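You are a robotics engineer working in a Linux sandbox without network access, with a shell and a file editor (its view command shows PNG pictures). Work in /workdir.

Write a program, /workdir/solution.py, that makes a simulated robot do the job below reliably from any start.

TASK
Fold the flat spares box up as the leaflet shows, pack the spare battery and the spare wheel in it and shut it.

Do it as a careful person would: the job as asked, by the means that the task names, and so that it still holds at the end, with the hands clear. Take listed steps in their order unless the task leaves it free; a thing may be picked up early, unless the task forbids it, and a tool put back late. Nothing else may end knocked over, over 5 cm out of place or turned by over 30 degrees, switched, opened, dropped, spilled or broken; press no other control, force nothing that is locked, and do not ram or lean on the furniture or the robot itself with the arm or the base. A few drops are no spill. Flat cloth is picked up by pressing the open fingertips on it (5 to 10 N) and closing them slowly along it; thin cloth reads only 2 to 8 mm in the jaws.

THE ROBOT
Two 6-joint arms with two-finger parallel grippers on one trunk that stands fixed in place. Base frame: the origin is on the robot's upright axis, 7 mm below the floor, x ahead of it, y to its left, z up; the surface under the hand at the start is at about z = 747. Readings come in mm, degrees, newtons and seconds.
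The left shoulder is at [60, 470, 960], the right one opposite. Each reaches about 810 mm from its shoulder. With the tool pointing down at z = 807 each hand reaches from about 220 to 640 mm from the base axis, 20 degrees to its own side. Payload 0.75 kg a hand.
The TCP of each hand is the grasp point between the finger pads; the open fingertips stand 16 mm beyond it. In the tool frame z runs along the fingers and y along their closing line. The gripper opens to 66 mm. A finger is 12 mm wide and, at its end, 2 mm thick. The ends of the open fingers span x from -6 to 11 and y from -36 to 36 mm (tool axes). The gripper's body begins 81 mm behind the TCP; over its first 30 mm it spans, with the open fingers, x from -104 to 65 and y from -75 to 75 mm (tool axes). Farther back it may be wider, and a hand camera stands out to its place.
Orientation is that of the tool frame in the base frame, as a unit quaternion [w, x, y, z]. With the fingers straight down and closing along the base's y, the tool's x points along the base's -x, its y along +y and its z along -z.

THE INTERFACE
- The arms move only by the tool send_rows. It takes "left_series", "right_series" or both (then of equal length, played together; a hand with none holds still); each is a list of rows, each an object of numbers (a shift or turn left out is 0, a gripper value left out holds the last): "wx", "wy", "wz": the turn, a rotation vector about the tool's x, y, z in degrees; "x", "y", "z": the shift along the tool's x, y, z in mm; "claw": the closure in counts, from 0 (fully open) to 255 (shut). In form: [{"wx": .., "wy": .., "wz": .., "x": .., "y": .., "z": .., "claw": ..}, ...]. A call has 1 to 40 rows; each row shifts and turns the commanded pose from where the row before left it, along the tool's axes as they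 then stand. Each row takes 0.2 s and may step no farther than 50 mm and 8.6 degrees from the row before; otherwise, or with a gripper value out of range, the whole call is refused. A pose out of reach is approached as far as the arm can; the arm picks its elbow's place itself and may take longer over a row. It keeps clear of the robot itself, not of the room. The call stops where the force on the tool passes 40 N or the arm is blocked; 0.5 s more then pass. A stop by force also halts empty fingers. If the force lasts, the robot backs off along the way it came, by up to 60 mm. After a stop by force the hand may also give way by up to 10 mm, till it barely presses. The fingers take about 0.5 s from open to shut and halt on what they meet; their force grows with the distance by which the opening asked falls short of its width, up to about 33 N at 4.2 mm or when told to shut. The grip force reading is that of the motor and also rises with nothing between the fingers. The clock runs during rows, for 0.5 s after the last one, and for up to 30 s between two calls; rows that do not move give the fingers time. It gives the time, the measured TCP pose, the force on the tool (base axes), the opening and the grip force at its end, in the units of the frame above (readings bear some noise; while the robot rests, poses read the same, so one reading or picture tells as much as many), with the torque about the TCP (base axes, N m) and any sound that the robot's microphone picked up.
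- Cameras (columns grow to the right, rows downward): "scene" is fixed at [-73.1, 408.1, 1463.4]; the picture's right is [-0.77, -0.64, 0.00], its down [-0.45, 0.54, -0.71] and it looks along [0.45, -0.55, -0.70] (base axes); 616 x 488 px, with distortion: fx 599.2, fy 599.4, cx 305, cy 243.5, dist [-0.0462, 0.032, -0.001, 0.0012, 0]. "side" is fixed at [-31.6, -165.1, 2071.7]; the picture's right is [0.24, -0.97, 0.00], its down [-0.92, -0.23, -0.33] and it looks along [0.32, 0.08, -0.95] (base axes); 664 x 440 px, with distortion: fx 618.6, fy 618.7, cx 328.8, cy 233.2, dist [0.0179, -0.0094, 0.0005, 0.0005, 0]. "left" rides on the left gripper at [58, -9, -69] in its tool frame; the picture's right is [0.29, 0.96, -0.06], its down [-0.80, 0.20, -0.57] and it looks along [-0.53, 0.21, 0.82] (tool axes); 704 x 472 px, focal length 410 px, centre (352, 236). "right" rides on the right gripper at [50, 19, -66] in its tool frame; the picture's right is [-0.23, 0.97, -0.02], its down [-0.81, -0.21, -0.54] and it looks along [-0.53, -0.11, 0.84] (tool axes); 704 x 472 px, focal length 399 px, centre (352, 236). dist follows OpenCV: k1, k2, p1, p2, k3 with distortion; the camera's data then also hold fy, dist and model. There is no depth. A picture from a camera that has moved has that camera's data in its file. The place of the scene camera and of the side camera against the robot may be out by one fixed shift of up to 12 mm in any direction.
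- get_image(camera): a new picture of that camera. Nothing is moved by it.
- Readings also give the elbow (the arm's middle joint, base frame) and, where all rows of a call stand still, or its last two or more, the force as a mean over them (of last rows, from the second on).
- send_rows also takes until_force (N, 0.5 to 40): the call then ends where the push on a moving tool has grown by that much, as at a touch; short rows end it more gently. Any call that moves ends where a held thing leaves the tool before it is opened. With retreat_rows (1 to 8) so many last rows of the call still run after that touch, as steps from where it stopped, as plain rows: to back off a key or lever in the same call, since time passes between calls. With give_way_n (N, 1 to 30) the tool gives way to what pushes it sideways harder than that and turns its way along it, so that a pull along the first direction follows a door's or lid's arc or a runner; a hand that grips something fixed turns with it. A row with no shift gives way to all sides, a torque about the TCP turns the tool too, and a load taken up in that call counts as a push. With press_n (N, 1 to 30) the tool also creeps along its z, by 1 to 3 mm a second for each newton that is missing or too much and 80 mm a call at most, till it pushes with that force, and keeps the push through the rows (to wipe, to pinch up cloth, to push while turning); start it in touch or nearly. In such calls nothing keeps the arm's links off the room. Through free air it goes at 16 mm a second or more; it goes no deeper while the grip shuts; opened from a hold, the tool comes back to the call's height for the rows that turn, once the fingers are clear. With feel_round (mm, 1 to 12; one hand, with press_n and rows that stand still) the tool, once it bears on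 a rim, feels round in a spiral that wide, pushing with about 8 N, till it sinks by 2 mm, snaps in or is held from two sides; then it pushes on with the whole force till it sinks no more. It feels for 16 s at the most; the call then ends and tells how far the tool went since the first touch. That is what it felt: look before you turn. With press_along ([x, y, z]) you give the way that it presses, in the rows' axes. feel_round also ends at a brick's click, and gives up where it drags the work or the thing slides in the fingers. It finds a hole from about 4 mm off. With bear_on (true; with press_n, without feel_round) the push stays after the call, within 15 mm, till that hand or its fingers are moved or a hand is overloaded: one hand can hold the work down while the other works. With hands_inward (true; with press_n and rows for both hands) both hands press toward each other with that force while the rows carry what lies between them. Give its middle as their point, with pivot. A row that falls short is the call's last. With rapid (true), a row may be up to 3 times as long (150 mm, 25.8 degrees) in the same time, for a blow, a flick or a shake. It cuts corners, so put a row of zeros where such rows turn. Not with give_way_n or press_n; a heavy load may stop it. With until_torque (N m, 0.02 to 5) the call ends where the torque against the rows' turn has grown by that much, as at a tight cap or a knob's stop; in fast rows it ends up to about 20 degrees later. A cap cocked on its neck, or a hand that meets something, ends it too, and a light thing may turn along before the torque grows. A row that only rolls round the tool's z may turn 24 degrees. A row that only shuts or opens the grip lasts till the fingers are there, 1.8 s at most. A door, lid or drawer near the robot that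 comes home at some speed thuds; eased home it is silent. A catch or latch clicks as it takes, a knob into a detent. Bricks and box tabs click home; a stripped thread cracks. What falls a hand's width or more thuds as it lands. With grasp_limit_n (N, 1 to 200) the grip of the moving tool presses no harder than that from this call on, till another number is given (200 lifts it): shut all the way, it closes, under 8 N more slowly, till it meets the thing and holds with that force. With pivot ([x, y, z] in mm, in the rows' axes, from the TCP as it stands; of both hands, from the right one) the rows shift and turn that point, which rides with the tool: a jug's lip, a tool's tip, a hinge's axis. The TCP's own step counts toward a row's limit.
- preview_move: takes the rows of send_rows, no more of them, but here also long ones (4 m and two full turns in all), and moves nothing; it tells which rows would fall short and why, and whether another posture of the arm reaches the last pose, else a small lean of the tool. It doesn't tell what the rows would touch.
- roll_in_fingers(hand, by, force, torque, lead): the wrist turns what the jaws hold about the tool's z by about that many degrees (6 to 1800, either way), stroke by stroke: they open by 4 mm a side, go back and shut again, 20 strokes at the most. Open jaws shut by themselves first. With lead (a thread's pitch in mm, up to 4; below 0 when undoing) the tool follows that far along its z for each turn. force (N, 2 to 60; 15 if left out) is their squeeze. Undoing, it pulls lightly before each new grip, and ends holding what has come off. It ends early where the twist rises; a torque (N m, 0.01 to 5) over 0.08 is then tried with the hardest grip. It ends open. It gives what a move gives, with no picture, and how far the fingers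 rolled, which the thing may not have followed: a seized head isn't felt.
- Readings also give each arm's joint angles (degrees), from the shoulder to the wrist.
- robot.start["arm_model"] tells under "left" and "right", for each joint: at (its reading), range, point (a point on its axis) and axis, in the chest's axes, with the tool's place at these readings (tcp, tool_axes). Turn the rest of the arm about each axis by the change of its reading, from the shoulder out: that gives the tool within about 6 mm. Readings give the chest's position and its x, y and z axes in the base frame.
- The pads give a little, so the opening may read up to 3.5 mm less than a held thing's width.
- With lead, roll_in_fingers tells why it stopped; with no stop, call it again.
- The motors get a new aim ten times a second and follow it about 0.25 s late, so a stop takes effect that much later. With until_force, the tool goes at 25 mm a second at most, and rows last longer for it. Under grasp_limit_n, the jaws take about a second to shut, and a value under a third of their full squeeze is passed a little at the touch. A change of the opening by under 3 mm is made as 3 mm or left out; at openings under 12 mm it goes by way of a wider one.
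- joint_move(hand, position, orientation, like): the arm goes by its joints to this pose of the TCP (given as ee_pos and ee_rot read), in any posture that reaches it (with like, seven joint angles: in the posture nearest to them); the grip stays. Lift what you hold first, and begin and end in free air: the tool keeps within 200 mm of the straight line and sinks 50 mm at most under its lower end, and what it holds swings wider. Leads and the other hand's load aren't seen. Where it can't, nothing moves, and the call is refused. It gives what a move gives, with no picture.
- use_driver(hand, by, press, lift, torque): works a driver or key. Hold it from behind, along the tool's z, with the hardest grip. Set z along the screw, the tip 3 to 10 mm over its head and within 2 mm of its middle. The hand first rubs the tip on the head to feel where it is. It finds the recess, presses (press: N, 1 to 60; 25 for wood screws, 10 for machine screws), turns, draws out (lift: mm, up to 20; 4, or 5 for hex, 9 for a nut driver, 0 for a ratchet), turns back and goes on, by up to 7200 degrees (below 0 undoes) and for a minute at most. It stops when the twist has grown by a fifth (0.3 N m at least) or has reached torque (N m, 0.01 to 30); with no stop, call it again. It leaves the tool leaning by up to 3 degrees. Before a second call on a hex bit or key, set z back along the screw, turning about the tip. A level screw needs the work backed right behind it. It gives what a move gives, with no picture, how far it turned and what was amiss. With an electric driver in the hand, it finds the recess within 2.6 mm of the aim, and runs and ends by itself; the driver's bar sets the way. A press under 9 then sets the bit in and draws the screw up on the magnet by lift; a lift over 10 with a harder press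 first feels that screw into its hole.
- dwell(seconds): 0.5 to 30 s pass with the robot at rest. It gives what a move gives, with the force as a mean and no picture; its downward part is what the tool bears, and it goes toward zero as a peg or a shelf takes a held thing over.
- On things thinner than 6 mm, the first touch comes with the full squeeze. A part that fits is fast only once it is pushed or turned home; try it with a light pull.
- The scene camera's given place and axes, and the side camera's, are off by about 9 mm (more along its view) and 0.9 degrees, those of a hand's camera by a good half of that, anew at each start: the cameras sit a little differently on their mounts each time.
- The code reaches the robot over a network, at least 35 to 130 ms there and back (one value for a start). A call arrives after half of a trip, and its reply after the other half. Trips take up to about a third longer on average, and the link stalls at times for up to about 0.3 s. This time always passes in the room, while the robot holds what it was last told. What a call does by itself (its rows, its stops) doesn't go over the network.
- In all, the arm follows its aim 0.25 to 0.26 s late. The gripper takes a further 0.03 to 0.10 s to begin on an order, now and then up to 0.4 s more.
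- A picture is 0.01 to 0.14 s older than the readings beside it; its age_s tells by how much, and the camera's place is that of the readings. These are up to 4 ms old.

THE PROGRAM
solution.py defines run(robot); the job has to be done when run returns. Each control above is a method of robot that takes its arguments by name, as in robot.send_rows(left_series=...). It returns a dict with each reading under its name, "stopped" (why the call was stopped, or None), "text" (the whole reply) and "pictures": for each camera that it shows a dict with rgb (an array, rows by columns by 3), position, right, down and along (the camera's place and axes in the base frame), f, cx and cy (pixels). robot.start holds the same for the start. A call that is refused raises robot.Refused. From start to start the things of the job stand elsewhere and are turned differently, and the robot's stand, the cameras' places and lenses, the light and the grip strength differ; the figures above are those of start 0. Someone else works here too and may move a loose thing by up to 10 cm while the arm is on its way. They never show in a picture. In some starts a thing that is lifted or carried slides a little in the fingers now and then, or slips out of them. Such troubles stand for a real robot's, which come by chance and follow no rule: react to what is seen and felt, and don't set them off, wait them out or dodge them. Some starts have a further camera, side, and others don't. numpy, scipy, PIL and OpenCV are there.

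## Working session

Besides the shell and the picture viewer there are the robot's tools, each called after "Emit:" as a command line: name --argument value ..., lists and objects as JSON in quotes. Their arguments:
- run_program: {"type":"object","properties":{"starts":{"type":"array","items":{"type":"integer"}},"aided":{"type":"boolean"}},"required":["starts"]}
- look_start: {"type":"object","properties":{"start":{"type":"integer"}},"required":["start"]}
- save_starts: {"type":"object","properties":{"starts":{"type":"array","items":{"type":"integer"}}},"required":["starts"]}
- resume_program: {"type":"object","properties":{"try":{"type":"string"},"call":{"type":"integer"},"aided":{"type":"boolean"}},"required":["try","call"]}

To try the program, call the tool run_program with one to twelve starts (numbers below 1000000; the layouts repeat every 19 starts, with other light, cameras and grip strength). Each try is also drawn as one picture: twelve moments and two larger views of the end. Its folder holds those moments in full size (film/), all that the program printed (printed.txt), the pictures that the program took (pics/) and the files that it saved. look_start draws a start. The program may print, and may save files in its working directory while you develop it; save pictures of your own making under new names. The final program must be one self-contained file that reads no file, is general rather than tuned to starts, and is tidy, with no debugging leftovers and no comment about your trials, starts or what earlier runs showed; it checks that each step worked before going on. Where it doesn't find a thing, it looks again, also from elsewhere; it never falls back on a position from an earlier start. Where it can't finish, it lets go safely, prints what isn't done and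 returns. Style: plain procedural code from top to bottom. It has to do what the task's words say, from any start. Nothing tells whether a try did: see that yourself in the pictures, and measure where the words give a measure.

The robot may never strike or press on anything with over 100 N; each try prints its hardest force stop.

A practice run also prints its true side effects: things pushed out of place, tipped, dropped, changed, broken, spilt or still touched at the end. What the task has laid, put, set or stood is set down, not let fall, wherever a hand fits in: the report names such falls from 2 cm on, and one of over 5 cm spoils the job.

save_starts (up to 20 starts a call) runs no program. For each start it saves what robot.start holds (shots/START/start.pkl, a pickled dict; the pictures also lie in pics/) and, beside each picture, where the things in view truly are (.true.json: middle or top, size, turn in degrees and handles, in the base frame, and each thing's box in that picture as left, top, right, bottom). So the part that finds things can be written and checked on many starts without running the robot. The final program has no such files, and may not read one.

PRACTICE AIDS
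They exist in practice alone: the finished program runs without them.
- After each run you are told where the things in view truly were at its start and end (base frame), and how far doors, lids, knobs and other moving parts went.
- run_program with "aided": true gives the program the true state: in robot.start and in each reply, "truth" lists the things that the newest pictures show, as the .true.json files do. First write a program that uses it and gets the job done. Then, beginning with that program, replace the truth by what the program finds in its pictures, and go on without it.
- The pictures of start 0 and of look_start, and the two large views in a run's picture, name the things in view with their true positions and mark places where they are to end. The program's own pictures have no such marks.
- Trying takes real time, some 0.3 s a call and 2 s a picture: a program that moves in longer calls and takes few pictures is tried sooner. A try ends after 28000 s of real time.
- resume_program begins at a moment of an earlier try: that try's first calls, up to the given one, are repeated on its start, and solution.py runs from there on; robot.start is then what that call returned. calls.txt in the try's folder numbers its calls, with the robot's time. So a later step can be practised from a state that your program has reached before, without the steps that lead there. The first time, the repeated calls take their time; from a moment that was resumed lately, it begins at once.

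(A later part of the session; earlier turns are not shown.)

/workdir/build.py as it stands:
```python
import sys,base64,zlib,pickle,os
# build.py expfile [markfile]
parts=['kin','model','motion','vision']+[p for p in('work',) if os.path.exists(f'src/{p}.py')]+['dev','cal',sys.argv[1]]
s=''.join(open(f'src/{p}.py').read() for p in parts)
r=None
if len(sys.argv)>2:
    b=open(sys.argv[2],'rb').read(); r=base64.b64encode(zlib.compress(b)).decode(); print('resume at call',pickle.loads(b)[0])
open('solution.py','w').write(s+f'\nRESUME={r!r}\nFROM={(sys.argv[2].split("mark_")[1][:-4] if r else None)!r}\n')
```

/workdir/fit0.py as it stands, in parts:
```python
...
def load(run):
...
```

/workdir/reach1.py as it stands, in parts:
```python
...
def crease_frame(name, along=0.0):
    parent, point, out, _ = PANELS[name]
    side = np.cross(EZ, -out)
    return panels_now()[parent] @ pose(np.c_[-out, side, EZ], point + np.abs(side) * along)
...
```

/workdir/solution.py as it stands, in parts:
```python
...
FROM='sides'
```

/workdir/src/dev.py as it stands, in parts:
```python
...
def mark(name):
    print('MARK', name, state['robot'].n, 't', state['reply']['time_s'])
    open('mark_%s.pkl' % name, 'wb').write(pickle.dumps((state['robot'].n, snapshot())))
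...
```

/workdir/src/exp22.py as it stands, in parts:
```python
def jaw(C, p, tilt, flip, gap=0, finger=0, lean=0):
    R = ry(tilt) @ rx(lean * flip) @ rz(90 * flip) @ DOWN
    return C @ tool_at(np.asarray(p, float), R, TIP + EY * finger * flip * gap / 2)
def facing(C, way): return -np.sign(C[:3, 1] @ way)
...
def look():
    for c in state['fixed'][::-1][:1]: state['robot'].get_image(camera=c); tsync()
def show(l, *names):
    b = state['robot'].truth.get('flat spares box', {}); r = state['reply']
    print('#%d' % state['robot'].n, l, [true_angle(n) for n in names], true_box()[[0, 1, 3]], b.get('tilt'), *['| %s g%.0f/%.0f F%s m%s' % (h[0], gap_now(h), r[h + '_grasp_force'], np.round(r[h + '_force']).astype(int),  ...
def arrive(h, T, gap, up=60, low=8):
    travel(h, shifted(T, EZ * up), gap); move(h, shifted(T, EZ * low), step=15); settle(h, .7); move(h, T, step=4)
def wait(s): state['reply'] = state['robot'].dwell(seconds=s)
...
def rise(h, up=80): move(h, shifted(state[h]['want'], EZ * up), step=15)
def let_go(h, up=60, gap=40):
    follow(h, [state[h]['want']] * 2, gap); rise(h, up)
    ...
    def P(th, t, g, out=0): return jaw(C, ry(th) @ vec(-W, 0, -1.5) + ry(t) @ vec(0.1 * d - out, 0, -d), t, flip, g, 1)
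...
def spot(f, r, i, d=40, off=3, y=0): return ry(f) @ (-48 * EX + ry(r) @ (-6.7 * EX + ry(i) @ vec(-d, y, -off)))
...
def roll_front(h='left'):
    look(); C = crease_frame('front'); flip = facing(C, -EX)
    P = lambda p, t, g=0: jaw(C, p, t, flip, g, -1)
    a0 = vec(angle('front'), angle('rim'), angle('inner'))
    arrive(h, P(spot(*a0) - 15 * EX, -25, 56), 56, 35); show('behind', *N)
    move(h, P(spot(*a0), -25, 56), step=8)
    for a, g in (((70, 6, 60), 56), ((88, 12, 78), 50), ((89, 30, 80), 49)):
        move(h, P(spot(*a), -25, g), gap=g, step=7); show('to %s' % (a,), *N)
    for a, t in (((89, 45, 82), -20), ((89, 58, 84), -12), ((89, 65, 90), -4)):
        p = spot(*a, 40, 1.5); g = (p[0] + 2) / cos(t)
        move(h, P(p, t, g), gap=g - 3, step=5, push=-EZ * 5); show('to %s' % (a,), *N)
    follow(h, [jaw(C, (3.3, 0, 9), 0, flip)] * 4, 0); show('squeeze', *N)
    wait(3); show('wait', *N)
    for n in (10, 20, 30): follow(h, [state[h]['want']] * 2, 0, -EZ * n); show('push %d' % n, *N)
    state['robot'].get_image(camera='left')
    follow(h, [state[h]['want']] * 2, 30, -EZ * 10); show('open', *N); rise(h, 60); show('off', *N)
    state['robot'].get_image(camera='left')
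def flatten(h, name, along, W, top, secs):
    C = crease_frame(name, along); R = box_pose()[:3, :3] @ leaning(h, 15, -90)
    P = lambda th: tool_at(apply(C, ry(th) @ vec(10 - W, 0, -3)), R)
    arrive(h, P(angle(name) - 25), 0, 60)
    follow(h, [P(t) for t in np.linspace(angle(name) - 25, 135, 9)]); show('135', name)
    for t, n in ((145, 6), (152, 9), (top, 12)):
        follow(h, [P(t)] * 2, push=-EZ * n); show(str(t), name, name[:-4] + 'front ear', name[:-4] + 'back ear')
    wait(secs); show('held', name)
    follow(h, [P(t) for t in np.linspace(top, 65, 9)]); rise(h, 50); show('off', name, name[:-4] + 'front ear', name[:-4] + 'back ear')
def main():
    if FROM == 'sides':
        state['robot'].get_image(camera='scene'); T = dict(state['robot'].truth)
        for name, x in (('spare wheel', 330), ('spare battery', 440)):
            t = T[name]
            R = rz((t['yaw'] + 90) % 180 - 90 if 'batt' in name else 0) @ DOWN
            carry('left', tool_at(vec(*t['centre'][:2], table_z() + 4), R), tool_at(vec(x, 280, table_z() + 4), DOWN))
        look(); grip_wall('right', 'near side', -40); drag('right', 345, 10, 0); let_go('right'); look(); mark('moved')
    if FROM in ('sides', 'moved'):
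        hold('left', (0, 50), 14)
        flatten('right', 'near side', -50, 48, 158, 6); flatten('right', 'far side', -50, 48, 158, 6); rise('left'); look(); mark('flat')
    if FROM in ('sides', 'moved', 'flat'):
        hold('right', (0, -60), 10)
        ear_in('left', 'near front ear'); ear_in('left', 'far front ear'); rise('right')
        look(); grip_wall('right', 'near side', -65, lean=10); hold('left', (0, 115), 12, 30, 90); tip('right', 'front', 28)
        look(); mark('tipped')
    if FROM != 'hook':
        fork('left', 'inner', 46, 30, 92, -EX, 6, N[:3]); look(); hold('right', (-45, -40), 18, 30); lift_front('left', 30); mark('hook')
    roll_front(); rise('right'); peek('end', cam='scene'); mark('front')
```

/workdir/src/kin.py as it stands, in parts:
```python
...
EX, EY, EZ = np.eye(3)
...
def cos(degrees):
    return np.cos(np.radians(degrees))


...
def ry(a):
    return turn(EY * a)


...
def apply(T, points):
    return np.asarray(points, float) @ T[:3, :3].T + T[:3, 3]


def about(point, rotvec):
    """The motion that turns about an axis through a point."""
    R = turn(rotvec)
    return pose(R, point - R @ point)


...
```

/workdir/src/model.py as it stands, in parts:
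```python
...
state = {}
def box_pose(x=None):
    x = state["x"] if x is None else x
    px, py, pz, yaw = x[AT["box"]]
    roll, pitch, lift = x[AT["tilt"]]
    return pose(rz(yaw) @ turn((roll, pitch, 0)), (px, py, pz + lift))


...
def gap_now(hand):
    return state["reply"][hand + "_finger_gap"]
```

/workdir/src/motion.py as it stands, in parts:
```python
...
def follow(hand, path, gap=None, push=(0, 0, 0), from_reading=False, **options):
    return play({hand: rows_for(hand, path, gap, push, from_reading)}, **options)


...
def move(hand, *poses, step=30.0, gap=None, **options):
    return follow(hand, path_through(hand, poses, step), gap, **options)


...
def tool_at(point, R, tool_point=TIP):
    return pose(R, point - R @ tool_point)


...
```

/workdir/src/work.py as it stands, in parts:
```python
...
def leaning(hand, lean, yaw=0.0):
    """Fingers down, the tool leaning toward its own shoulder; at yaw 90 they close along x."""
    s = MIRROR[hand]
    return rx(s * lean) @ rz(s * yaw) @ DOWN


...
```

```bash
cd /workdir && R=$(ls -d runs/* | tail -1); cat $R/out.txt
```

```text
grip 51.5 12.4
grip 33.5 14.0
MARK moved 227 t 466.2
#239 135 [125.9] [346.2  11.8  -0.6] 0 | l g0/16 F[-1  0 14] m[1 0 0] | r g0/16 F[ -9 -10   3] m[-4  2  2]
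#240 145 [136.2, -2.9, -2.3] [346.2  11.8  -0.6] 0 | l g0/17 F[ 0  0 14] m[1 0 0] | r g0/16 F[-10 -10  10] m[-8  0 -1]
#241 152 [141.5, -12.7, -13.5] [346.2  11.8  -0.6] 0 | l g0/16 F[-1  0 15] m[1 0 0] | r g0/16 F[-8 -9 17] m[-8  1  1]
#242 158 [147.0, -27.3, -28.2] [346.2  11.8  -0.6] 0 | l g0/17 F[ 0  0 14] m[1 0 0] | r g0/16 F[-10 -11  22] m[-9  1  2]
#243 held [156.3] [346.4  11.8  -0.5] 0 | l g0/16 F[ 0  0 16] m[1 0 0] | r g0/16 F[-5 -4 14] m[-6  1 -2]
#245 off [92.0, -32.4, -32.4] [346.4  11.8  -0.5] 0 | l g0/16 F[-1  1 16] m[1 0 0] | r g0/16 F[ 0 -2 -6] m[0 0 0]
#253 135 [124.9] [345.8  12.   -0.6] 0 | l g0/17 F[-1  1 16] m[0 0 0] | r g0/16 F[14 10  1] m[ 7 -3  5]
#254 145 [135.2, -1.6, -1.0] [345.8  12.   -0.6] 0 | l g0/16 F[ 0  1 15] m[0 0 0] | r g0/16 F[13 10  2] m[ 6 -3  5]
#255 152 [140.0, -9.2, -9.4] [345.8  12.   -0.6] 0 | l g0/16 F[ 0 -1 14] m[0 0 0] | r g0/16 F[ 8  4 14] m[ 8 -3  5]
#256 158 [145.8, -24.4, -25.6] [345.8  12.   -0.6] 0 | l g0/17 F[-1  0 14] m[0 0 0] | r g0/16 F[ 7  2 19] m[ 8 -3  6]
#257 held [158.8] [345.6  12.   -0.8] 0 | l g0/17 F[-1  1 15] m[0 0 0] | r g0/16 F[ 8  5 12] m[ 4 -3 -2]
#259 off [93.2, -38.1, -38.1] [345.6  12.   -0.8] 0 | l g0/16 F[-1  1 17] m[0 1 0] | r g0/16 F[ 0  0 -6] m[ 1  0 -1]
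MARK flat 261 t 531.3
#278 grip [-32.8] [344.4  13.6  -0.3] 0 | l g2/22 F[1 2 5] m[0 0 0] | r g0/16 F[-2 -4 14] m[-1  1  1]
#280 in [140.1] [344.4  13.6  -0.3] 0 | l g2/21 F[-1  5  7] m[1 0 0] | r g0/16 F[-3 -3 14] m[-1  1  1]
#283 off [81.7] [344.4  13.6  -0.3] 0 | l g30/0 F[ 0  1 -7] m[ 1 -2 -2] | r g0/16 F[-2 -3 14] m[0 1 1]
#290 grip [-37.8] [344.4  13.6  -0.3] 0 | l g2/21 F[-1  1  3] m[ 1 -1 -1] | r g0/16 F[-2 -3 15] m[-1  1  1]
#292 in [139.5] [343.8  13.8   0. ] 0 | l g2/21 F[-9 12  3] m[1 1 0] | r g0/17 F[-2 -3 13] m[-1  1  0]
#295 off [81.3] [343.8  13.8   0. ] 0 | l g30/0 F[ 0  0 -7] m[ 1 -1  0] | r g0/17 F[-3 -3 14] m[-1  1  0]
#312 tip [8.6] [340.8  14.6  -0.1] 9 | l g0/17 F[-2  0 14] m[0 0 1] | r g2/21 F[ -3 -10  -1] m[-1 -2 -2]
#313 tip [17.4] [340.8  18.    0. ] 17 | l g0/16 F[-2  0 15] m[0 0 1] | r g2/21 F[ -7 -14   1] m[-1 -3 -3]
#314 tip [26.9] [340.8  24.    0. ] 27 | l g0/16 F[-2  2 14] m[1 0 1] | r g2/21 F[ -8 -22   1] m[-1 -3 -1]
#316 back [15.6] [340.6  17.   -0.2] 16 | l g0/16 F[-2  1 16] m[1 0 1] | r g2/21 F[ 5 13 -5] m[-1 -3 -3]
#320 off [12.0] [340.6  16.2   0.2] 0 | l g0/16 F[ 0  1 -6] m[-1  0  2] | r g40/0 F[-1 -1 -6] m[-1  0  0]
MARK tipped 321 t 652.5
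#329 down d 21 [12.0, 0.5, 0.7] [340.6  16.2   0.2] 0 | l g60/1 F[-6  4  6] m[-1  1 -1] | r g40/0 F[-1 -1 -6] m[-1  0  1]
#330 shut [11.9, 0.5, 0.7] [340.6  16.2   0.2] 0 | l g41/0 F[-5  5  4] m[0 1 0] | r g40/0 F[ 0 -2 -6] m[0 0 1]
#331 fork 18 [5.8, 12.9, 18.0] [340.2  14.8   0. ] 0 | l g26/10 F[-5  6  5] m[-1  0 -1] | r g40/0 F[ 0 -1 -6] m[0 0 1]
#332 fork 45 [5.5, 14.0, 45.6] [337.8  19.2  -0.6] 0 | l g15/10 F[-6  6  6] m[-2  1 -2] | r g40/0 F[-2 -1 -6] m[0 0 1]
#333 fork 74 [10.9, 11.9, 85.4] [338.8  29.    0. ] 0 | l g2/21 F[-7 10  5] m[-3  3 -5] | r g40/0 F[-1 -2 -6] m[0 0 1]
#334 fork 92 [11.3, 10.8, 87.5] [339.6  18.2   0.5] 0 | l g2/21 F[-7 11  5] m[-3  2 -5] | r g40/0 F[ 0 -2 -7] m[0 0 1]
#344 lift (30, 118) [33.0, 8.0, 77.6, 88.0, 87.4, 82.5, 81.7] [339.4  18.    0.5] 0 | l g2/21 F[-6 12  0] m[-1  1 -2] | r g0/17 F[ 3 -2 22] m[0 0 1]
#345 lift (50, 120) [52.7, 5.3, 63.3, 86.4, 85.7, 84.7, 84.1] [339.4  18.    0.5] 0 | l g2/21 F[-8 15  0] m[-2  1 -3] | r g0/17 F[ 2  0 21] m[0 0 1]
#346 lift (70, 120) [69.5, 2.8, 49.7, 86.1, 85.7, 87.0, 86.8] [339.4  18.    0.5] 0 | l g2/21 F[-10  17  -1] m[-1  3 -5] | r g0/17 F[ 3  0 21] m[0 0 1]
#347 lift (88, 120) [86.4, 0.3, 35.9, 86.1, 85.7, 89.2, 89.1] [339.4  18.    0.5] 0 | l g2/21 F[-11  20  -4] m[-1  4 -5] | r g0/16 F[ 4 -1 21] m[0 0 1]
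#349 back [55.2, 0.0, 44.5, 86.1, 85.7, 84.9, 84.6] [338.6  18.6   0.9] 0 | l g2/21 F[  9 -13  -8] m[-3 -1 -4] | r g0/16 F[ 4  1 20] m[0 1 1]
#351 off [46.7, 0.0, 44.5, 86.1, 85.7, 83.3, 82.9] [338.6  18.6   0.9] 0 | l g30/0 F[ 0  1 -6] m[-1  0 -1] | r g0/16 F[ 3  1 18] m[0 1 1]
MARK hook 351 t 699.3
#357 behind [46.7, 0.0, 44.5, 86.1, 85.7, 83.3, 82.9] [338.6  18.6   0.9] 0 | l g56/0 F[0 0 5] m[0 0 1] | r g0/16 F[ 2  1 19] m[0 1 1]
#359 to (70, 6, 60) [71.8, 2.6, 58.8, 85.5, 85.3, 87.1, 87.0] [338.6  18.6   0.9] 0 | l g56/0 F[-6  7  3] m[-1  1  0] | r g0/16 F[ 2  1 19] m[0 1 1]
#360 to (88, 12, 78) [90.4, 6.6, 77.8, 85.5, 85.3, 89.9, 90.0] [338.6  18.6   0.9] 0 | l g50/0 F[-5  7  5] m[-1  1  1] | r g0/17 F[ 3  0 18] m[0 1 1]
#361 to (89, 30, 80) [90.5, 9.6, 93.0, 85.5, 85.3, 90.2, 90.3] [338.6  18.6   0.9] 0 | l g50/0 F[-5  7  6] m[0 0 3] | r g0/17 F[ 2  0 18] m[0 1 1]
#362 to (89, 45, 82) [88.6, 9.7, 120.1, 85.5, 85.3, 89.4, 89.4] [338.8  18.2   0.6] 0 | l g39/0 F[-4  5  5] m[-1  2  0] | r g0/16 F[ 3  0 20] m[0 1 1]
   #363 stopped in row 3 (left hand): the held thing left the tool; the commanded pose is now the 
#363 to (89, 58, 84) [90.4, 14.8, 127.4, 86.1, 86.1, 89.9, 89.9] [338.8  18.2   0.6] 0 | l g32/2 F[-2  3  1] m[0 0 0] | r g0/17 F[-4 -4  4] m[0 0 0]
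#364 to (89, 65, 90) [90.4, 26.4, 126.1, 86.6, 86.6, 89.9, 89.9] [339.8  17.6   0.1] 0 | l g25/8 F[-6  8  2] m[ 0 -1  2] | r g0/16 F[0 1 0] m[0 1 1]
#365 squeeze [90.5, 46.9, 124.1, 87.2, 87.2, 89.9, 89.9] [344.6  16.4   0.9] 1 | l g13/15 F[-1  2  3] m[ 4 -4  8] | r g0/16 F[1 0 0] m[0 1 1]
#366 wait [90.6, 58.5, 120.8, 87.7, 87.7, 90.0, 90.0] [344.4  14.4   0.9] 0 | l g8/21 F[-5  8  2] m[ 3 -4  7] | r g0/16 F[0 0 1] m[0 1 1]
#367 push 10 [90.5, 58.9, 120.5, 87.8, 87.8, 90.0, 90.0] [344.2  14.4   1.1] 0 | l g8/21 F[ 0  2 10] m[ 3 -4  7] | r g0/17 F[0 0 1] m[0 1 1]
#368 push 20 [90.5, 59.4, 120.0, 87.8, 87.8, 90.0, 90.0] [344.2  14.4   1.1] 0 | l g8/20 F[ 1  2 20] m[ 3 -4  7] | r g0/17 F[1 0 2] m[0 1 1]
#369 push 30 [90.5, 60.0, 119.4, 87.9, 87.9, 90.0, 90.0] [344.   14.4   1.1] 0 | l g8/21 F[ 2 -3 25] m[ 3 -4  6] | r g0/17 F[0 0 1] m[0 1 1]
#371 open [87.7, 41.7, 107.2, 87.9, 87.9, 89.4, 89.4] [341.4  30.2   1.4] 0 | l g30/0 F[-3  5  5] m[-2  3 -7] | r g0/17 F[2 0 1] m[0 1 1]
#372 off [86.6, 31.0, 111.2, 91.9, 88.1, 89.5, 89.2] [342.6  39.    2.6] 15 | l g35/21 F[  3  -4 -21] m[ -3   3 -10] | r g0/16 F[-2 -3 15] m[ 3  9 17]
  T#375 end box [345.0, 28.0, 796.0] 1.0 tilt 8 front 87.2, inner 111.6, rim 36.1, near front ear 89.5, far front ear 89.4, near side 91.9, near back ear -32.7, far side 89.0, far back ear -34.8
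MARK front 375 t 730.9
```

```bash
cd /workdir && python3 - <<'E'
s=open('src/exp22.py').read()
a=s.index('    for a, t in (((89, 45, 82), -20)'); b=s.index('def flatten')
s=s[:a]+'''    for a, t in (((89, 45, 82), -20), ((89, 58, 84), -12), ((89, 65, 90), -4)):
        p = spot(*a, 40, 1.5); g = (p[0] + 2) / cos(t)
        move(h, P(p, t, g), gap=0, step=5, push=-EZ * 5, grasp_limit_n=8); show('to %s' % (a,), *N)
    follow(h, [jaw(C, (3.3, 0, 9), 0, flip)] * 4, 0, grasp_limit_n=25); show('squeeze', *N)
    wait(3); show('wait', *N)
def seat(h='left'):
    look(); C = crease_frame('front'); flip = facing(C, -EX)
    for t in (6, 12, 18, 24):
        move(h, about(apply(C, (3, 0, 30)), C[:3, 1] * t) @ jaw(C, (3.3, 0, 12), 0, flip), step=4, push=-EZ * 12); show('roll %d' % t, *N)
    wait(3); show('wait', *N)
    state['robot'].get_image(camera='left')
    follow(h, [state[h]['want']] * 2, 50, grasp_limit_n=200); show('open', *N)
    state['robot'].get_image(camera='left')
'''+s[b:]
s=s.replace("    roll_front(); rise('right'); peek","    roll_front(); mark('closed'); seat(); peek")
open('src/exp22.py','w').write(s)
E
python3 build.py exp22 runs/044_start10/mark_hook.pkl
```

```text
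resume at call 351
```

Emit:
resume_program --try "044_start10" --call 351 --aided true

```text
start 10: the program ran to its end; ended at 732 s after 25 calls; force stops 0; side effects: pit box is still touched; pit box inner is still touched; picture: runs/045_start10/film.png
truly, at the start (base frame, mm): flat spares box middle [390.0, -187.0, 735.0], turned 179.0 degrees; spare battery middle [449.0, 105.0, 743.0], turned -31.0 degrees; flat spares box inside top [390.0, -189.0, 737.0], turned 179.0 degrees; spare wheel middle [343.0, 54.0, 743.0], turned -85.0 degrees; flat spares box right side middle [274.0, -185.0, 735.0], turned to 0.0 degrees (shut 90.0, open 0.0); flat spares box right front ear middle [276.0, -63.0, 735.0], turned to -0.0 degrees (shut 90.0, open 0.0); flat spares box front wall middle [392.0, -66.0, 735.0], turned to -0.0 degrees (shut 90.0, open 0.0); flat spares box wall top middle [392.0, -39.0, 735.0], turned to -0.0 degrees (shut 90.0, open 0.0); flat spares box right back ear middle [272.0, -305.0, 735.0], turned to 0.0 degrees (shut 90.0, open 0.0); flat spares box back wall middle [388.0, -308.0, 735.0], turned to -0.0 degrees (shut 90.0, open 0.0); flat spares box inner wall middle [392.0, -12.0, 735.0], turned to 0.0 degrees (shut 90.0, open 0.0); flat spares box left side middle [505.0, -189.0, 735.0], turned to 0.0 degrees (shut 90.0, open 0.0); flat spares box left front ear middle [507.0, -66.0, 735.0], turned to -0.0 degrees (shut 90.0, open 0.0); flat spares box left back ear middle [503.0, -309.0, 735.0], turned to 0.0 degrees (shut 90.0, open 0.0); flat spares box right lid wing middle [280.0, -425.0, 735.0], turned to 0.0 degrees (shut 90.0, open 0.0); flat spares box lid middle [386.0, -423.0, 735.0], turned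 to 0.0 degrees (shut 90.0, open 0.0)
truly, at the end (base frame, mm): flat spares box middle [339.0, 18.0, 735.0], turned -179.0 degrees; spare battery middle [440.0, 283.0, 743.0], turned 2.0 degrees; flat spares box inside top [339.0, 17.0, 737.0], turned -179.0 degrees; spare wheel middle [330.0, 282.0, 743.0], turned -85.0 degrees; flat spares box inner wall middle [338.0, 103.0, 765.0], turned to 112.2 degrees (shut 90.0, open 0.0); flat spares box wall top middle [338.0, 113.0, 786.0], turned to 51.2 degrees (shut 90.0, open 0.0); flat spares box right side middle [246.0, 17.0, 760.0], turned to 88.0 degrees (shut 90.0, open 0.0); flat spares box back wall middle [340.0, -102.0, 735.0], turned to 0.0 degrees (shut 90.0, open 0.0); flat spares box right back ear middle [233.0, -99.0, 759.0], turned to -32.3 degrees (shut 90.0, open 0.0); flat spares box left side middle [431.0, 19.0, 760.0], turned to 88.0 degrees (shut 90.0, open 0.0); flat spares box left back ear middle [449.0, -95.0, 759.0], turned to -38.0 degrees (shut 90.0, open 0.0); flat spares box lid middle [342.0, -218.0, 735.0], turned to -0.0 degrees (shut 90.0, open 0.0); flat spares box right lid wing middle [236.0, -222.0, 736.0], turned to 0.4 degrees (shut 90.0, open 0.0); flat spares box left lid wing middle [447.0, -220.0, 736.0], turned to 0.5 degrees (shut 90.0, open 0.0); flat spares box lid flap middle [343.0, -329.0, 736.0], turned to 0.0 degrees (shut 90.0, open 0.0)
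truly, parts that move: flat spares box right side turns from 90 (shut) to 0 (open) degrees: 0 at the start, 0 to 156.3 on the way, 88 at the end; flat spares box right front ear turns from 90 (shut) to 0 (open) degrees: -0 at the start, -63.7 to 140.1 on the way, 89.5 at the end; flat spares box front wall turns from 90 (shut) to 0 (open) degrees: -0 at the start, -0 to 90.6 on the way, 89.2 at the end; flat spares box wall top turns from 90 (shut) to 0 (open) degrees: -0 at the start, -0 to 60.7 on the way, 51.2 at the end; flat spares box right back ear turns from 90 (shut) to 0 (open) degrees: 0 at the start, -63.7 to 7.4 on the way, -32.3 at the end; flat spares box back wall turns from 90 (shut) to 0 (open) degrees: -0 at the start, -2.3 to 1.4 on the way, 0 at the end; flat spares box inner wall turns from 90 (shut) to 0 (open) degrees: 0 at the start, 0 to 127.3 on the way, 112.2 at the end; flat spares box left side turns from 90 (shut) to 0 (open) degrees: 0 at the start, 0 to 158.8 on the way, 88 at the end
```

```bash
cd /workdir && R=$(ls -d runs/* | tail -1); cat $R/out.txt
```

```text
#357 behind [46.7, 0.0, 44.5, 86.1, 85.7, 83.3, 82.9] [338.6  18.6   0.9] 0 | l g56/0 F[0 0 4] m[1 0 1] | r g0/17 F[ 3  1 18] m[0 1 1]
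#359 to (70, 6, 60) [71.8, 2.6, 58.9, 85.5, 85.3, 87.1, 87.0] [338.6  18.6   0.9] 0 | l g56/0 F[-6  7  2] m[-1  1  1] | r g0/16 F[ 3  0 20] m[0 1 1]
#360 to (88, 12, 78) [90.5, 6.6, 77.6, 85.5, 85.3, 90.0, 90.1] [338.6  18.6   0.9] 0 | l g50/0 F[-6  8  5] m[-1  1  1] | r g0/16 F[ 3  0 18] m[0 1 1]
#361 to (89, 30, 80) [90.5, 9.5, 93.2, 85.5, 85.3, 90.2, 90.3] [338.6  18.6   0.9] 0 | l g50/0 F[-5  7  7] m[0 0 3] | r g0/17 F[ 2  0 19] m[0 1 1]
#362 to (89, 45, 82) [89.7, 10.2, 124.9, 85.5, 85.5, 89.6, 89.6] [338.6  18.6   0.9] 0 | l g33/5 F[-5  8  8] m[-1  3 -1] | r g0/16 F[ 2  1 20] m[0 1 1]
#363 to (89, 58, 84) [90.4, 17.2, 127.3, 86.1, 86.1, 89.9, 89.9] [338.6  18.6   0.9] 0 | l g28/8 F[-4  8 11] m[-1  2  2] | r g0/17 F[ 4  0 19] m[0 1 1]
#364 to (89, 65, 90) [90.4, 24.0, 126.6, 86.4, 86.4, 89.9, 89.9] [338.6  18.6   0.9] 0 | l g26/7 F[-7  9 11] m[ 0 -1  3] | r g0/16 F[ 3  1 19] m[0 1 1]
#365 squeeze [90.5, 41.0, 124.7, 87.0, 87.0, 89.9, 89.9] [338.6  18.6   0.9] 0 | l g16/20 F[-7  6 11] m[ 0 -4  6] | r g0/16 F[ 3 -1 18] m[0 1 1]
#366 wait [90.6, 58.7, 120.6, 87.7, 87.7, 90.0, 90.0] [338.8  18.2   0.6] 0 | l g8/14 F[-5  9  9] m[0 0 4] | r g0/17 F[ 2 -1 21] m[0 0 1]
MARK closed 366 t 721.6
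#368 roll 6 [90.5, 59.8, 119.6, 87.8, 87.8, 90.0, 90.0] [338.8  18.2   0.6] 0 | l g9/15 F[-3  6 12] m[ 0 -1  0] | r g0/16 F[ 2  2 22] m[0 0 1]
#369 roll 12 [90.5, 60.3, 119.2, 87.9, 87.9, 90.0, 90.0] [338.8  18.2   0.6] 0 | l g12/21 F[-5  9 13] m[ 0 -1 -1] | r g0/16 F[ 3 -1 20] m[0 0 1]
#370 roll 18 [90.5, 60.5, 119.0, 87.9, 87.9, 90.0, 90.0] [338.8  18.2   0.6] 0 | l g16/21 F[-5  8 12] m[-1 -1 -1] | r g0/16 F[ 2  0 20] m[0 0 1]
#371 roll 24 [90.5, 60.6, 118.9, 87.9, 87.9, 90.0, 90.0] [338.8  18.2   0.6] 0 | l g20/21 F[-5  8 10] m[-1 -1 -3] | r g0/17 F[ 2  0 21] m[0 0 1]
#372 wait [90.5, 60.7, 118.8, 88.0, 88.0, 90.0, 90.0] [338.8  18.2   0.6] 0 | l g20/21 F[-5  8 10] m[-1 -1 -3] | r g0/17 F[ 2  1 22] m[0 0 1]
#374 open [89.3, 51.5, 113.0, 88.0, 88.0, 89.5, 89.5] [338.8  18.2   0.6] 0 | l g49/0 F[-6  7  5] m[ 0  3 -1] | r g0/17 F[ 3  1 22] m[0 0 1]
  T#376 end box [339.0, 18.0, 735.0] 1.0 tilt 0 front 89.2, inner 112.4, rim 51.3, far front ear 89.5, near side 88.0, near back ear -32.3, far side 88.0, far back ear -38.0
MARK front 376 t 731.5
```

```bash
cd /workdir && python3 - <<'E'
s=open('src/exp22.py').read()
a=s.index('def seat'); b=s.index('def flatten')
s=s[:a]+'''def seat():
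    look(); C = crease_frame('front'); flip = facing(C, -EX)
    move('left', about(apply(C, (3, 0, 12)), box_pose()[:3, 1] * 15) @ state['left']['want'], step=6, grasp_limit_n=8); show('light', *N)
    rise('right', 90)
    R = box_pose()[:3, :3] @ ry(-15) @ leaning('right', 25, -90)
    T = tool_at(apply(box_pose(), (-72, 96.6 - 5, 54)), R)
    arrive('right', T, 0, 30); show('there', *N)
    for n in (10, 18, 26): follow('right', [T] * 5, 0, -EZ * n); show('press %d' % n, *N)
    wait(4); show('wait', *N)
    follow('left', [state['left']['want']] * 8, 0, grasp_limit_n=20); show('squeeze', *N)
    wait(4); show('wait', *N)
    follow('left', [state['left']['want']] * 2, 50, grasp_limit_n=200); show('open', *N)
    wait(4); show('wait', *N)
    rise('right', 40); show('off', *N)
    state['robot'].get_image(camera='left')
'''+s[b:]
s=s.replace("    if FROM != 'hook':","    if FROM not in ('hook', 'closed'):").replace("    roll_front(); mark('closed'); seat(); peek","    if FROM != 'closed': roll_front(); mark('closed')\n    seat(); peek")
open('src/exp22.py','w').write(s)
E
python3 build.py exp22 runs/045_start10/mark_closed.pkl
```

```text
resume at call 366
```

Emit:
resume_program --try "045_start10" --call 366 --aided true

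```text
start 10: the program ran to its end; ended at 751 s after 17 calls; force stops 0; side effects: pit box front is still touched; pit box roll is still touched; picture: runs/046_start10/film.png
truly, at the start (base frame, mm): flat spares box middle [390.0, -187.0, 735.0], turned 179.0 degrees; spare battery middle [449.0, 105.0, 743.0], turned -31.0 degrees; flat spares box inside top [390.0, -189.0, 737.0], turned 179.0 degrees; spare wheel middle [343.0, 54.0, 743.0], turned -85.0 degrees; flat spares box right side middle [274.0, -185.0, 735.0], turned to 0.0 degrees (shut 90.0, open 0.0); flat spares box right front ear middle [276.0, -63.0, 735.0], turned to -0.0 degrees (shut 90.0, open 0.0); flat spares box front wall middle [392.0, -66.0, 735.0], turned to -0.0 degrees (shut 90.0, open 0.0); flat spares box wall top middle [392.0, -39.0, 735.0], turned to -0.0 degrees (shut 90.0, open 0.0); flat spares box right back ear middle [272.0, -305.0, 735.0], turned to 0.0 degrees (shut 90.0, open 0.0); flat spares box back wall middle [388.0, -308.0, 735.0], turned to -0.0 degrees (shut 90.0, open 0.0); flat spares box inner wall middle [392.0, -12.0, 735.0], turned to 0.0 degrees (shut 90.0, open 0.0); flat spares box left side middle [505.0, -189.0, 735.0], turned to 0.0 degrees (shut 90.0, open 0.0); flat spares box left front ear middle [507.0, -66.0, 735.0], turned to -0.0 degrees (shut 90.0, open 0.0); flat spares box left back ear middle [503.0, -309.0, 735.0], turned to 0.0 degrees (shut 90.0, open 0.0); flat spares box right lid wing middle [280.0, -425.0, 735.0], turned to 0.0 degrees (shut 90.0, open 0.0); flat spares box lid middle [386.0, -423.0, 735.0], turned to 0.0 degrees (shut 90.0, open 0.0)
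truly, at the end (base frame, mm): flat spares box middle [338.0, 15.0, 736.0], turned -179.0 degrees; spare battery middle [440.0, 283.0, 743.0], turned 2.0 degrees; flat spares box inside top [338.0, 13.0, 737.0], turned -179.0 degrees; spare wheel middle [330.0, 282.0, 743.0], turned -85.0 degrees; flat spares box front wall middle [337.0, 125.0, 756.0], turned to 57.2 degrees (shut 90.0, open 0.0); flat spares box inner wall middle [337.0, 115.0, 789.0], turned to 72.1 degrees (shut 90.0, open 0.0); flat spares box wall top middle [337.0, 137.0, 779.0], turned to 34.4 degrees (shut 90.0, open 0.0); flat spares box left front ear middle [401.0, 111.0, 761.0], turned to 86.4 degrees (shut 90.0, open 0.0); flat spares box right front ear middle [274.0, 109.0, 761.0], turned to 86.4 degrees (shut 90.0, open 0.0); flat spares box right side middle [246.0, 14.0, 760.0], turned to 88.0 degrees (shut 90.0, open 0.0); flat spares box left side middle [431.0, 16.0, 760.0], turned to 88.0 degrees (shut 90.0, open 0.0); flat spares box right back ear middle [233.0, -102.0, 759.0], turned to -32.3 degrees (shut 90.0, open 0.0); flat spares box back wall middle [339.0, -106.0, 735.0], turned to -0.0 degrees (shut 90.0, open 0.0); flat spares box left back ear middle [448.0, -99.0, 759.0], turned to -38.0 degrees (shut 90.0, open 0.0); flat spares box lid middle [340.0, -221.0, 735.0], turned to 0.0 degrees (shut 90.0, open 0.0); flat spares box right lid wing middle [235.0, -225.0, 736.0], turned to 0.4 degrees (shut 90.0, open 0.0)
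truly, parts that move: flat spares box right side turns from 90 (shut) to 0 (open) degrees: 0 at the start, 0 to 88 on the way, 88 at the end; flat spares box right front ear turns from 90 (shut) to 0 (open) degrees: -0 at the start, -0 to 90.2 on the way, 86.4 at the end; flat spares box front wall turns from 90 (shut) to 0 (open) degrees: -0 at the start, -0 to 90.6 on the way, 57.2 at the end; flat spares box wall top turns from 90 (shut) to 0 (open) degrees: -0 at the start, -0 to 60.6 on the way, 34.4 at the end; flat spares box right back ear turns from 90 (shut) to 0 (open) degrees: 0 at the start, -32.3 to 0 on the way, -32.3 at the end; flat spares box back wall turns from 90 (shut) to 0 (open) degrees: -0 at the start, -0.3 to -0 on the way, -0 at the end; flat spares box inner wall turns from 90 (shut) to 0 (open) degrees: 0 at the start, 0 to 127.3 on the way, 72.1 at the end; flat spares box left side turns from 90 (shut) to 0 (open) degrees: 0 at the start, 0 to 88 on the way, 88 at the end
```

```bash
cd /workdir && R=$(ls -d runs/* | tail -1); cat $R/out.txt
```

```text
#368 light [90.5, 59.6, 119.8, 87.8, 87.8, 90.0, 90.0] [338.8  18.2   0.6] 0 | l g8/14 F[-10  11   8] m[0 0 3] | r g0/17 F[ 2  0 21] m[0 1 0]
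#372 there [90.5, 59.9, 119.5, 87.9, 87.9, 90.0, 90.0] [338.8  17.6   0.5] 0 | l g8/14 F[-8 10  7] m[ 0 -1  3] | r g0/16 F[2 3 5] m[-1  1  1]
   #373 right hand out of reach, approached as far as the arm can: row 1 (row 1: the arm would mee
#373 press 10 [90.5, 60.0, 119.5, 88.0, 88.0, 90.0, 90.0] [338.8  17.6   0.5] 0 | l g8/14 F[-9  8  6] m[ 0 -1  3] | r g0/16 F[2 4 8] m[0 0 0]
   #374 right hand out of reach, approached as far as the arm can: row 1 (row 1: the arm would mee
#374 press 18 [90.5, 60.0, 119.4, 88.0, 88.0, 90.0, 90.0] [338.8  17.6   0.5] 0 | l g8/14 F[-9  9  7] m[ 0 -1  3] | r g0/17 F[2 6 8] m[0 0 0]
   #375 right hand out of reach, approached as far as the arm can: row 1 (row 1: the arm would mee
#375 press 26 [90.5, 60.3, 119.2, 88.0, 88.0, 90.0, 90.0] [338.8  17.6   0.5] 0 | l g8/14 F[-9 10  7] m[ 0 -1  3] | r g0/17 F[ 4  7 11] m[0 0 0]
#376 wait [90.5, 60.5, 118.9, 88.0, 88.0, 90.0, 90.0] [338.6  17.6   0.3] 0 | l g8/15 F[-7  9  7] m[ 0 -1  3] | r g0/16 F[ 3  8 11] m[0 0 0]
#377 squeeze [90.5, 60.6, 118.9, 88.0, 88.0, 90.0, 90.0] [338.6  17.6   0.3] 0 | l g8/14 F[-9  9  6] m[ 0 -1  3] | r g0/16 F[ 3  9 10] m[0 0 0]
#378 wait [90.5, 60.6, 118.8, 88.0, 88.0, 90.0, 90.0] [338.4  17.6   0.3] 0 | l g8/14 F[-7 10  6] m[ 0 -1  3] | r g0/16 F[ 4  9 11] m[0 0 0]
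#379 open [90.2, 58.0, 94.6, 88.0, 88.0, 89.7, 89.7] [338.4  17.6   0.3] 0 | l g50/0 F[-8  7  4] m[-1 -1  1] | r g0/17 F[ 3  9 10] m[0 0 0]
#380 wait [90.2, 58.0, 94.5, 88.0, 88.0, 89.7, 89.7] [338.4  17.6   0.3] 0 | l g50/0 F[-8  8  2] m[-1 -1  1] | r g0/16 F[3 8 9] m[0 0 0]
#381 off [57.2, 34.4, 72.1, 88.0, 88.0, 86.4, 86.4] [338.2  15.    0.6] 0 | l g50/0 F[-8  6  3] m[ 0 -1  1] | r g0/16 F[ 0 -1 -5] m[-1 -3 -7]
  T#383 end box [338.0, 15.0, 736.0] 1.0 tilt 0 front 57.2, inner 72.1, rim 34.4, far front ear 86.4, near front ear 86.4, near side 88.0, far side 88.0, near back ear -32.3, far back ear -38.0
MARK front 383 t 750.6
```

```bash
cd /workdir && cat > mkmark.py <<'E'
import sys,pickle
run,n,name=sys.argv[1],int(sys.argv[2]),sys.argv[3]
L=pickle.load(open(f'runs/{run}/log.pkl','rb'))
print([l['n'] for l in L])
l=[l for l in L if l['n']==n][0]
open(f'runs/{run}/mark_{name}.pkl','wb').write(pickle.dumps((n,l['state'])))
E
python3 mkmark.py 041_start10 318 jam && python3 - <<'E'
s=open('src/exp22.py').read()
a=s.index('def main')
s=s[:a]+'''def main():
    h = 'left'; look(); C = crease_frame('front'); flip = facing(C, -EX)
    for k in range(3): wait(5); show('wait', *N)
    follow(h, [state[h]['want']] * 2, 27)
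    move(h, jaw(C, (11, 0, 3), 0, flip), step=4); show('deep', *N)
    follow(h, [jaw(C, (3.3, 0, 4), 0, flip)] * 4, 0); show('squeeze', *N)
    for k in range(3): wait(5); show('wait', *N)
    for t in (-6, -12):
        move(h, jaw(C, (0, 0, 6), t, flip), step=4); wait(4); show('roll %d' % t, *N)
    follow(h, [state[h]['want']] * 2, 50); show('open', *N)
'''
open('src/exp23.py','w').write(s)
E
python3 build.py exp23 runs/041_start10/mark_jam.pkl
```

```text
[294, 318, 321, 323]
resume at call 318
```

Emit:
resume_program --try "041_start10" --call 318 --aided true

```text
start 10: the program ran to its end; ended at 681 s after 15 calls; force stops 0; side effects: pit box is still touched; picture: runs/047_start10/film.png
truly, at the start (base frame, mm): flat spares box middle [390.0, -187.0, 735.0], turned 179.0 degrees; spare battery middle [449.0, 105.0, 743.0], turned -31.0 degrees; flat spares box inside top [390.0, -189.0, 737.0], turned 179.0 degrees; spare wheel middle [343.0, 54.0, 743.0], turned -85.0 degrees; flat spares box right side middle [274.0, -185.0, 735.0], turned to 0.0 degrees (shut 90.0, open 0.0); flat spares box right front ear middle [276.0, -63.0, 735.0], turned to -0.0 degrees (shut 90.0, open 0.0); flat spares box front wall middle [392.0, -66.0, 735.0], turned to -0.0 degrees (shut 90.0, open 0.0); flat spares box wall top middle [392.0, -39.0, 735.0], turned to -0.0 degrees (shut 90.0, open 0.0); flat spares box right back ear middle [272.0, -305.0, 735.0], turned to 0.0 degrees (shut 90.0, open 0.0); flat spares box back wall middle [388.0, -308.0, 735.0], turned to -0.0 degrees (shut 90.0, open 0.0); flat spares box inner wall middle [392.0, -12.0, 735.0], turned to 0.0 degrees (shut 90.0, open 0.0); flat spares box left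 side middle [505.0, -189.0, 735.0], turned to 0.0 degrees (shut 90.0, open 0.0); flat spares box left front ear middle [507.0, -66.0, 735.0], turned to -0.0 degrees (shut 90.0, open 0.0); flat spares box left back ear middle [503.0, -309.0, 735.0], turned to 0.0 degrees (shut 90.0, open 0.0); flat spares box right lid wing middle [280.0, -425.0, 735.0], turned to 0.0 degrees (shut 90.0, open 0.0); flat spares box lid middle [386.0, -423.0, 735.0], turned to 0.0 degrees (shut 90.0, open 0.0)
truly, at the end (base frame, mm): flat spares box middle [343.0, 15.0, 735.0], turned 180.0 degrees; spare battery middle [443.0, 281.0, 743.0], turned 0.0 degrees; flat spares box inside top [343.0, 13.0, 737.0], turned 180.0 degrees; spare wheel middle [330.0, 280.0, 743.0], turned -83.0 degrees; flat spares box front wall middle [343.0, 112.0, 760.0], turned to 89.8 degrees (shut 90.0, open 0.0); flat spares box inner wall middle [343.0, 105.0, 762.0], turned to 107.8 degrees (shut 90.0, open 0.0); flat spares box wall top middle [343.0, 108.0, 785.0], turned to 70.9 degrees (shut 90.0, open 0.0); flat spares box back wall middle [342.0, -106.0, 735.0], turned to 0.0 degrees (shut 90.0, open 0.0); flat spares box right side middle [251.0, 16.0, 760.0], turned to 88.4 degrees (shut 90.0, open 0.0); flat spares box left side middle [435.0, 14.0, 760.0], turned to 88.4 degrees (shut 90.0, open 0.0); flat spares box right back ear middle [253.0, -104.0, 760.0], turned to 7.5 degrees (shut 90.0, open 0.0); flat spares box left back ear middle [430.0, -105.0, 760.0], turned to 9.3 degrees (shut 90.0, open 0.0); flat spares box lid middle [341.0, -221.0, 735.0], turned to -0.0 degrees (shut 90.0, open 0.0); flat spares box right lid wing middle [235.0, -224.0, 736.0], turned to 0.4 degrees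 (shut 90.0, open 0.0); flat spares box left lid wing middle [447.0, -225.0, 736.0], turned to 0.5 degrees (shut 90.0, open 0.0); flat spares box lid flap middle [340.0, -332.0, 736.0], turned to 0.1 degrees (shut 90.0, open 0.0)
truly, parts that move: flat spares box right side turns from 90 (shut) to 0 (open) degrees: 0 at the start, 0 to 89.4 on the way, 88.4 at the end; flat spares box right front ear turns from 90 (shut) to 0 (open) degrees: -0 at the start, -0 to 120.6 on the way, 89.6 at the end; flat spares box front wall turns from 90 (shut) to 0 (open) degrees: -0 at the start, -0 to 94.8 on the way, 89.8 at the end; flat spares box wall top turns from 90 (shut) to 0 (open) degrees: -0 at the start, -0 to 92.7 on the way, 70.9 at the end; flat spares box right back ear turns from 90 (shut) to 0 (open) degrees: 0 at the start, 0 to 7.5 on the way, 7.5 at the end; flat spares box back wall turns from 90 (shut) to 0 (open) degrees: -0 at the start, -0.1 to -0 on the way, 0 at the end; flat spares box inner wall turns from 90 (shut) to 0 (open) degrees: 0 at the start, 0 to 108.9 on the way, 107.8 at the end; flat spares box left side turns from 90 (shut) to 0 (open) degrees: 0 at the start, 0 to 89.6 on the way, 88.4 at the end
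```

```bash
cd /workdir && R=$(ls -d runs/* | tail -1); cat $R/out.txt
```

```text
#320 wait [88.7, 89.0, 73.3, 89.2, 89.2, 89.5, 89.5] [345.4  12.8  -0.8] 0 | l g19/19 F[-6  5  6] m[-1 -5  3] | r g0/16 F[-1 -1 18] m[0 0 0]
#321 wait [88.6, 87.3, 76.0, 89.1, 89.0, 89.5, 89.5] [345.4  12.8  -0.8] 0 | l g19/18 F[-6  5  6] m[-1 -5  3] | r g0/16 F[ 0  0 18] m[0 0 0]
#322 wait [88.6, 85.7, 78.3, 89.0, 88.9, 89.5, 89.5] [345.4  12.8  -0.8] 0 | l g18/17 F[-6  6  8] m[-1 -4  3] | r g0/17 F[ 0 -1 18] m[0 0 0]
#324 deep [88.2, 84.8, 72.4, 88.8, 88.7, 89.5, 89.5] [345.4  12.8  -0.8] 0 | l g28/1 F[-6  7  5] m[-1 -1  0] | r g0/16 F[ 0 -1 19] m[0 0 0]
#325 squeeze [89.9, 71.7, 108.5, 88.4, 88.4, 89.6, 89.6] [345.4  12.8  -0.8] 0 | l g8/18 F[ 5 -7 -8] m[-1  1 -2] | r g0/17 F[-1 -2 19] m[0 0 0]
#326 wait [89.9, 71.7, 108.4, 88.4, 88.4, 89.6, 89.6] [345.4  12.8  -0.8] 0 | l g8/18 F[ 4 -7 -8] m[-1  1 -2] | r g0/16 F[-1 -2 19] m[0 0 0]
#327 wait [89.9, 71.7, 108.4, 88.4, 88.4, 89.6, 89.6] [345.4  12.8  -0.8] 0 | l g8/18 F[ 5 -7 -8] m[-1  1 -2] | r g0/17 F[-1 -1 20] m[0 0 0]
#328 wait [89.9, 71.7, 108.4, 88.4, 88.4, 89.6, 89.6] [345.4  12.8  -0.8] 0 | l g8/18 F[ 5 -8 -9] m[-1  1 -2] | r g0/17 F[ 0 -2 19] m[0 0 0]
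#330 roll -6 [89.9, 71.3, 108.9, 88.4, 88.4, 89.6, 89.6] [343.8  13.8   0. ] 0 | l g9/19 F[  8 -14 -11] m[-3 -3 -3] | r g0/16 F[ 0  1 19] m[-1  1  0]
#332 roll -12 [89.7, 70.3, 108.4, 88.3, 88.3, 89.6, 89.6] [342.6  15.   -0.5] 0 | l g13/21 F[  8 -16 -11] m[-4 -3 -3] | r g0/16 F[ 0  2 17] m[-2  2  0]
#333 open [89.8, 70.9, 107.8, 88.4, 88.4, 89.6, 89.6] [342.6  15.   -0.5] 0 | l g50/0 F[ 6 -7 -6] m[2 0 1] | r g0/17 F[-3  0 18] m[-2  2  0]
```

```bash
cd /workdir && python3 - <<'E'
s=open('src/exp23.py').read()
a=s.index('def main')
s=s[:a]+'''def main():
    h = 'left'; look(); C = crease_frame('front'); flip = facing(C, -EX)
    follow(h, [state[h]['want']] * 2, 27)
    move(h, jaw(C, (11, 0, 3), 0, flip), step=4); show('deep', *N)
    follow(h, [jaw(C, (3.3, 0, 4), 0, flip)] * 4, 0); show('squeeze', *N); print([k for k in state['reply']], state['reply'].get('sound'))
    for k in range(4):
        if gap_now(h) > 10: wait(4); show('wait', *N)
    let_go(h, 70, 30); show('off', *N); mark('caught')
    T = tool_at(apply(C, (5, 0, 52)), box_pose()[:3, :3] @ leaning(h, 5, 0))
    arrive(h, T, 0, 25)
    for n in (10, 18, 26, 32): follow(h, [T] * 8, 0, -EZ * n); show('press %d' % n, *N)
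    wait(8); show('wait', *N)
    rise(h, 40); show('off', *N); wait(20); show('wait', *N)
    rise('right'); mark('front')
'''
open('src/exp23.py','w').write(s)
E
python3 build.py exp23 runs/041_start10/mark_jam.pkl
```

```text
resume at call 318
```

Emit:
resume_program --try "041_start10" --call 318 --aided true

```text
start 10: the program ran to its end; ended at 684 s after 19 calls; force stops 0; side effects: none; picture: runs/048_start10/film.png
truly, at the start (base frame, mm): flat spares box middle [390.0, -187.0, 735.0], turned 179.0 degrees; spare battery middle [449.0, 105.0, 743.0], turned -31.0 degrees; flat spares box inside top [390.0, -189.0, 737.0], turned 179.0 degrees; spare wheel middle [343.0, 54.0, 743.0], turned -85.0 degrees; flat spares box right side middle [274.0, -185.0, 735.0], turned to 0.0 degrees (shut 90.0, open 0.0); flat spares box right front ear middle [276.0, -63.0, 735.0], turned to -0.0 degrees (shut 90.0, open 0.0); flat spares box front wall middle [392.0, -66.0, 735.0], turned to -0.0 degrees (shut 90.0, open 0.0); flat spares box wall top middle [392.0, -39.0, 735.0], turned to -0.0 degrees (shut 90.0, open 0.0); flat spares box right back ear middle [272.0, -305.0, 735.0], turned to 0.0 degrees (shut 90.0, open 0.0); flat spares box back wall middle [388.0, -308.0, 735.0], turned to -0.0 degrees (shut 90.0, open 0.0); flat spares box inner wall middle [392.0, -12.0, 735.0], turned to 0.0 degrees (shut 90.0, open 0.0); flat spares box left side middle [505.0, -189.0, 735.0], turned to 0.0 degrees (shut 90.0, open 0.0); flat spares box left front ear middle [507.0, -66.0, 735.0], turned to -0.0 degrees (shut 90.0, open 0.0); flat spares box left back ear middle [503.0, -309.0, 735.0], turned to 0.0 degrees (shut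 90.0, open 0.0); flat spares box right lid wing middle [280.0, -425.0, 735.0], turned to 0.0 degrees (shut 90.0, open 0.0); flat spares box lid middle [386.0, -423.0, 735.0], turned to 0.0 degrees (shut 90.0, open 0.0)
truly, at the end (base frame, mm): flat spares box middle [344.0, 12.0, 736.0], turned 179.0 degrees; spare battery middle [443.0, 281.0, 743.0], turned 0.0 degrees; flat spares box inside top [344.0, 10.0, 737.0], turned 179.0 degrees; spare wheel middle [330.0, 280.0, 743.0], turned -83.0 degrees; flat spares box wall top middle [345.0, 105.0, 783.0], turned to 91.5 degrees (shut 90.0, open 0.0); flat spares box inner wall middle [345.0, 101.0, 760.0], turned to 87.6 degrees (shut 90.0, open 0.0); flat spares box front wall middle [345.0, 109.0, 760.0], turned to 89.4 degrees (shut 90.0, open 0.0); flat spares box back wall middle [342.0, -109.0, 735.0], turned to -0.0 degrees (shut 90.0, open 0.0); flat spares box right side middle [252.0, 13.0, 760.0], turned to 89.3 degrees (shut 90.0, open 0.0); flat spares box left side middle [435.0, 11.0, 760.0], turned to 89.3 degrees (shut 90.0, open 0.0); flat spares box right back ear middle [254.0, -107.0, 759.0], turned to 7.5 degrees (shut 90.0, open 0.0); flat spares box left back ear middle [430.0, -109.0, 760.0], turned to 9.3 degrees (shut 90.0, open 0.0); flat spares box lid middle [341.0, -225.0, 735.0], turned to 0.0 degrees (shut 90.0, open 0.0); flat spares box right lid wing middle [235.0, -227.0, 736.0], turned to 0.4 degrees (shut 90.0, open 0.0); flat spares box left lid wing middle [447.0, -229.0, 736.0], turned to 0.5 degrees (shut 90.0, open 0.0); flat spares box lid flap middle [340.0, -336.0, 736.0], turned to 0.1 degrees (shut 90.0, open 0.0)
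truly, parts that move: flat spares box right side turns from 90 (shut) to 0 (open) degrees: 0 at the start, 0 to 89.4 on the way, 89.3 at the end; flat spares box right front ear turns from 90 (shut) to 0 (open) degrees: -0 at the start, -0 to -0 on the way, -0 at the end; flat spares box front wall turns from 90 (shut) to 0 (open) degrees: -0 at the start, -0 to 89.9 on the way, 89.4 at the end; flat spares box wall top turns from 90 (shut) to 0 (open) degrees: -0 at the start, -0 to 91.5 on the way, 91.5 at the end; flat spares box right back ear turns from 90 (shut) to 0 (open) degrees: 0 at the start, 0 to 7.5 on the way, 7.5 at the end; flat spares box back wall turns from 90 (shut) to 0 (open) degrees: -0 at the start, -0 to -0 on the way, -0 at the end; flat spares box inner wall turns from 90 (shut) to 0 (open) degrees: 0 at the start, 0 to 108.5 on the way, 87.6 at the end; flat spares box left side turns from 90 (shut) to 0 (open) degrees: 0 at the start, 0 to 89.3 on the way, 89.3 at the end
```

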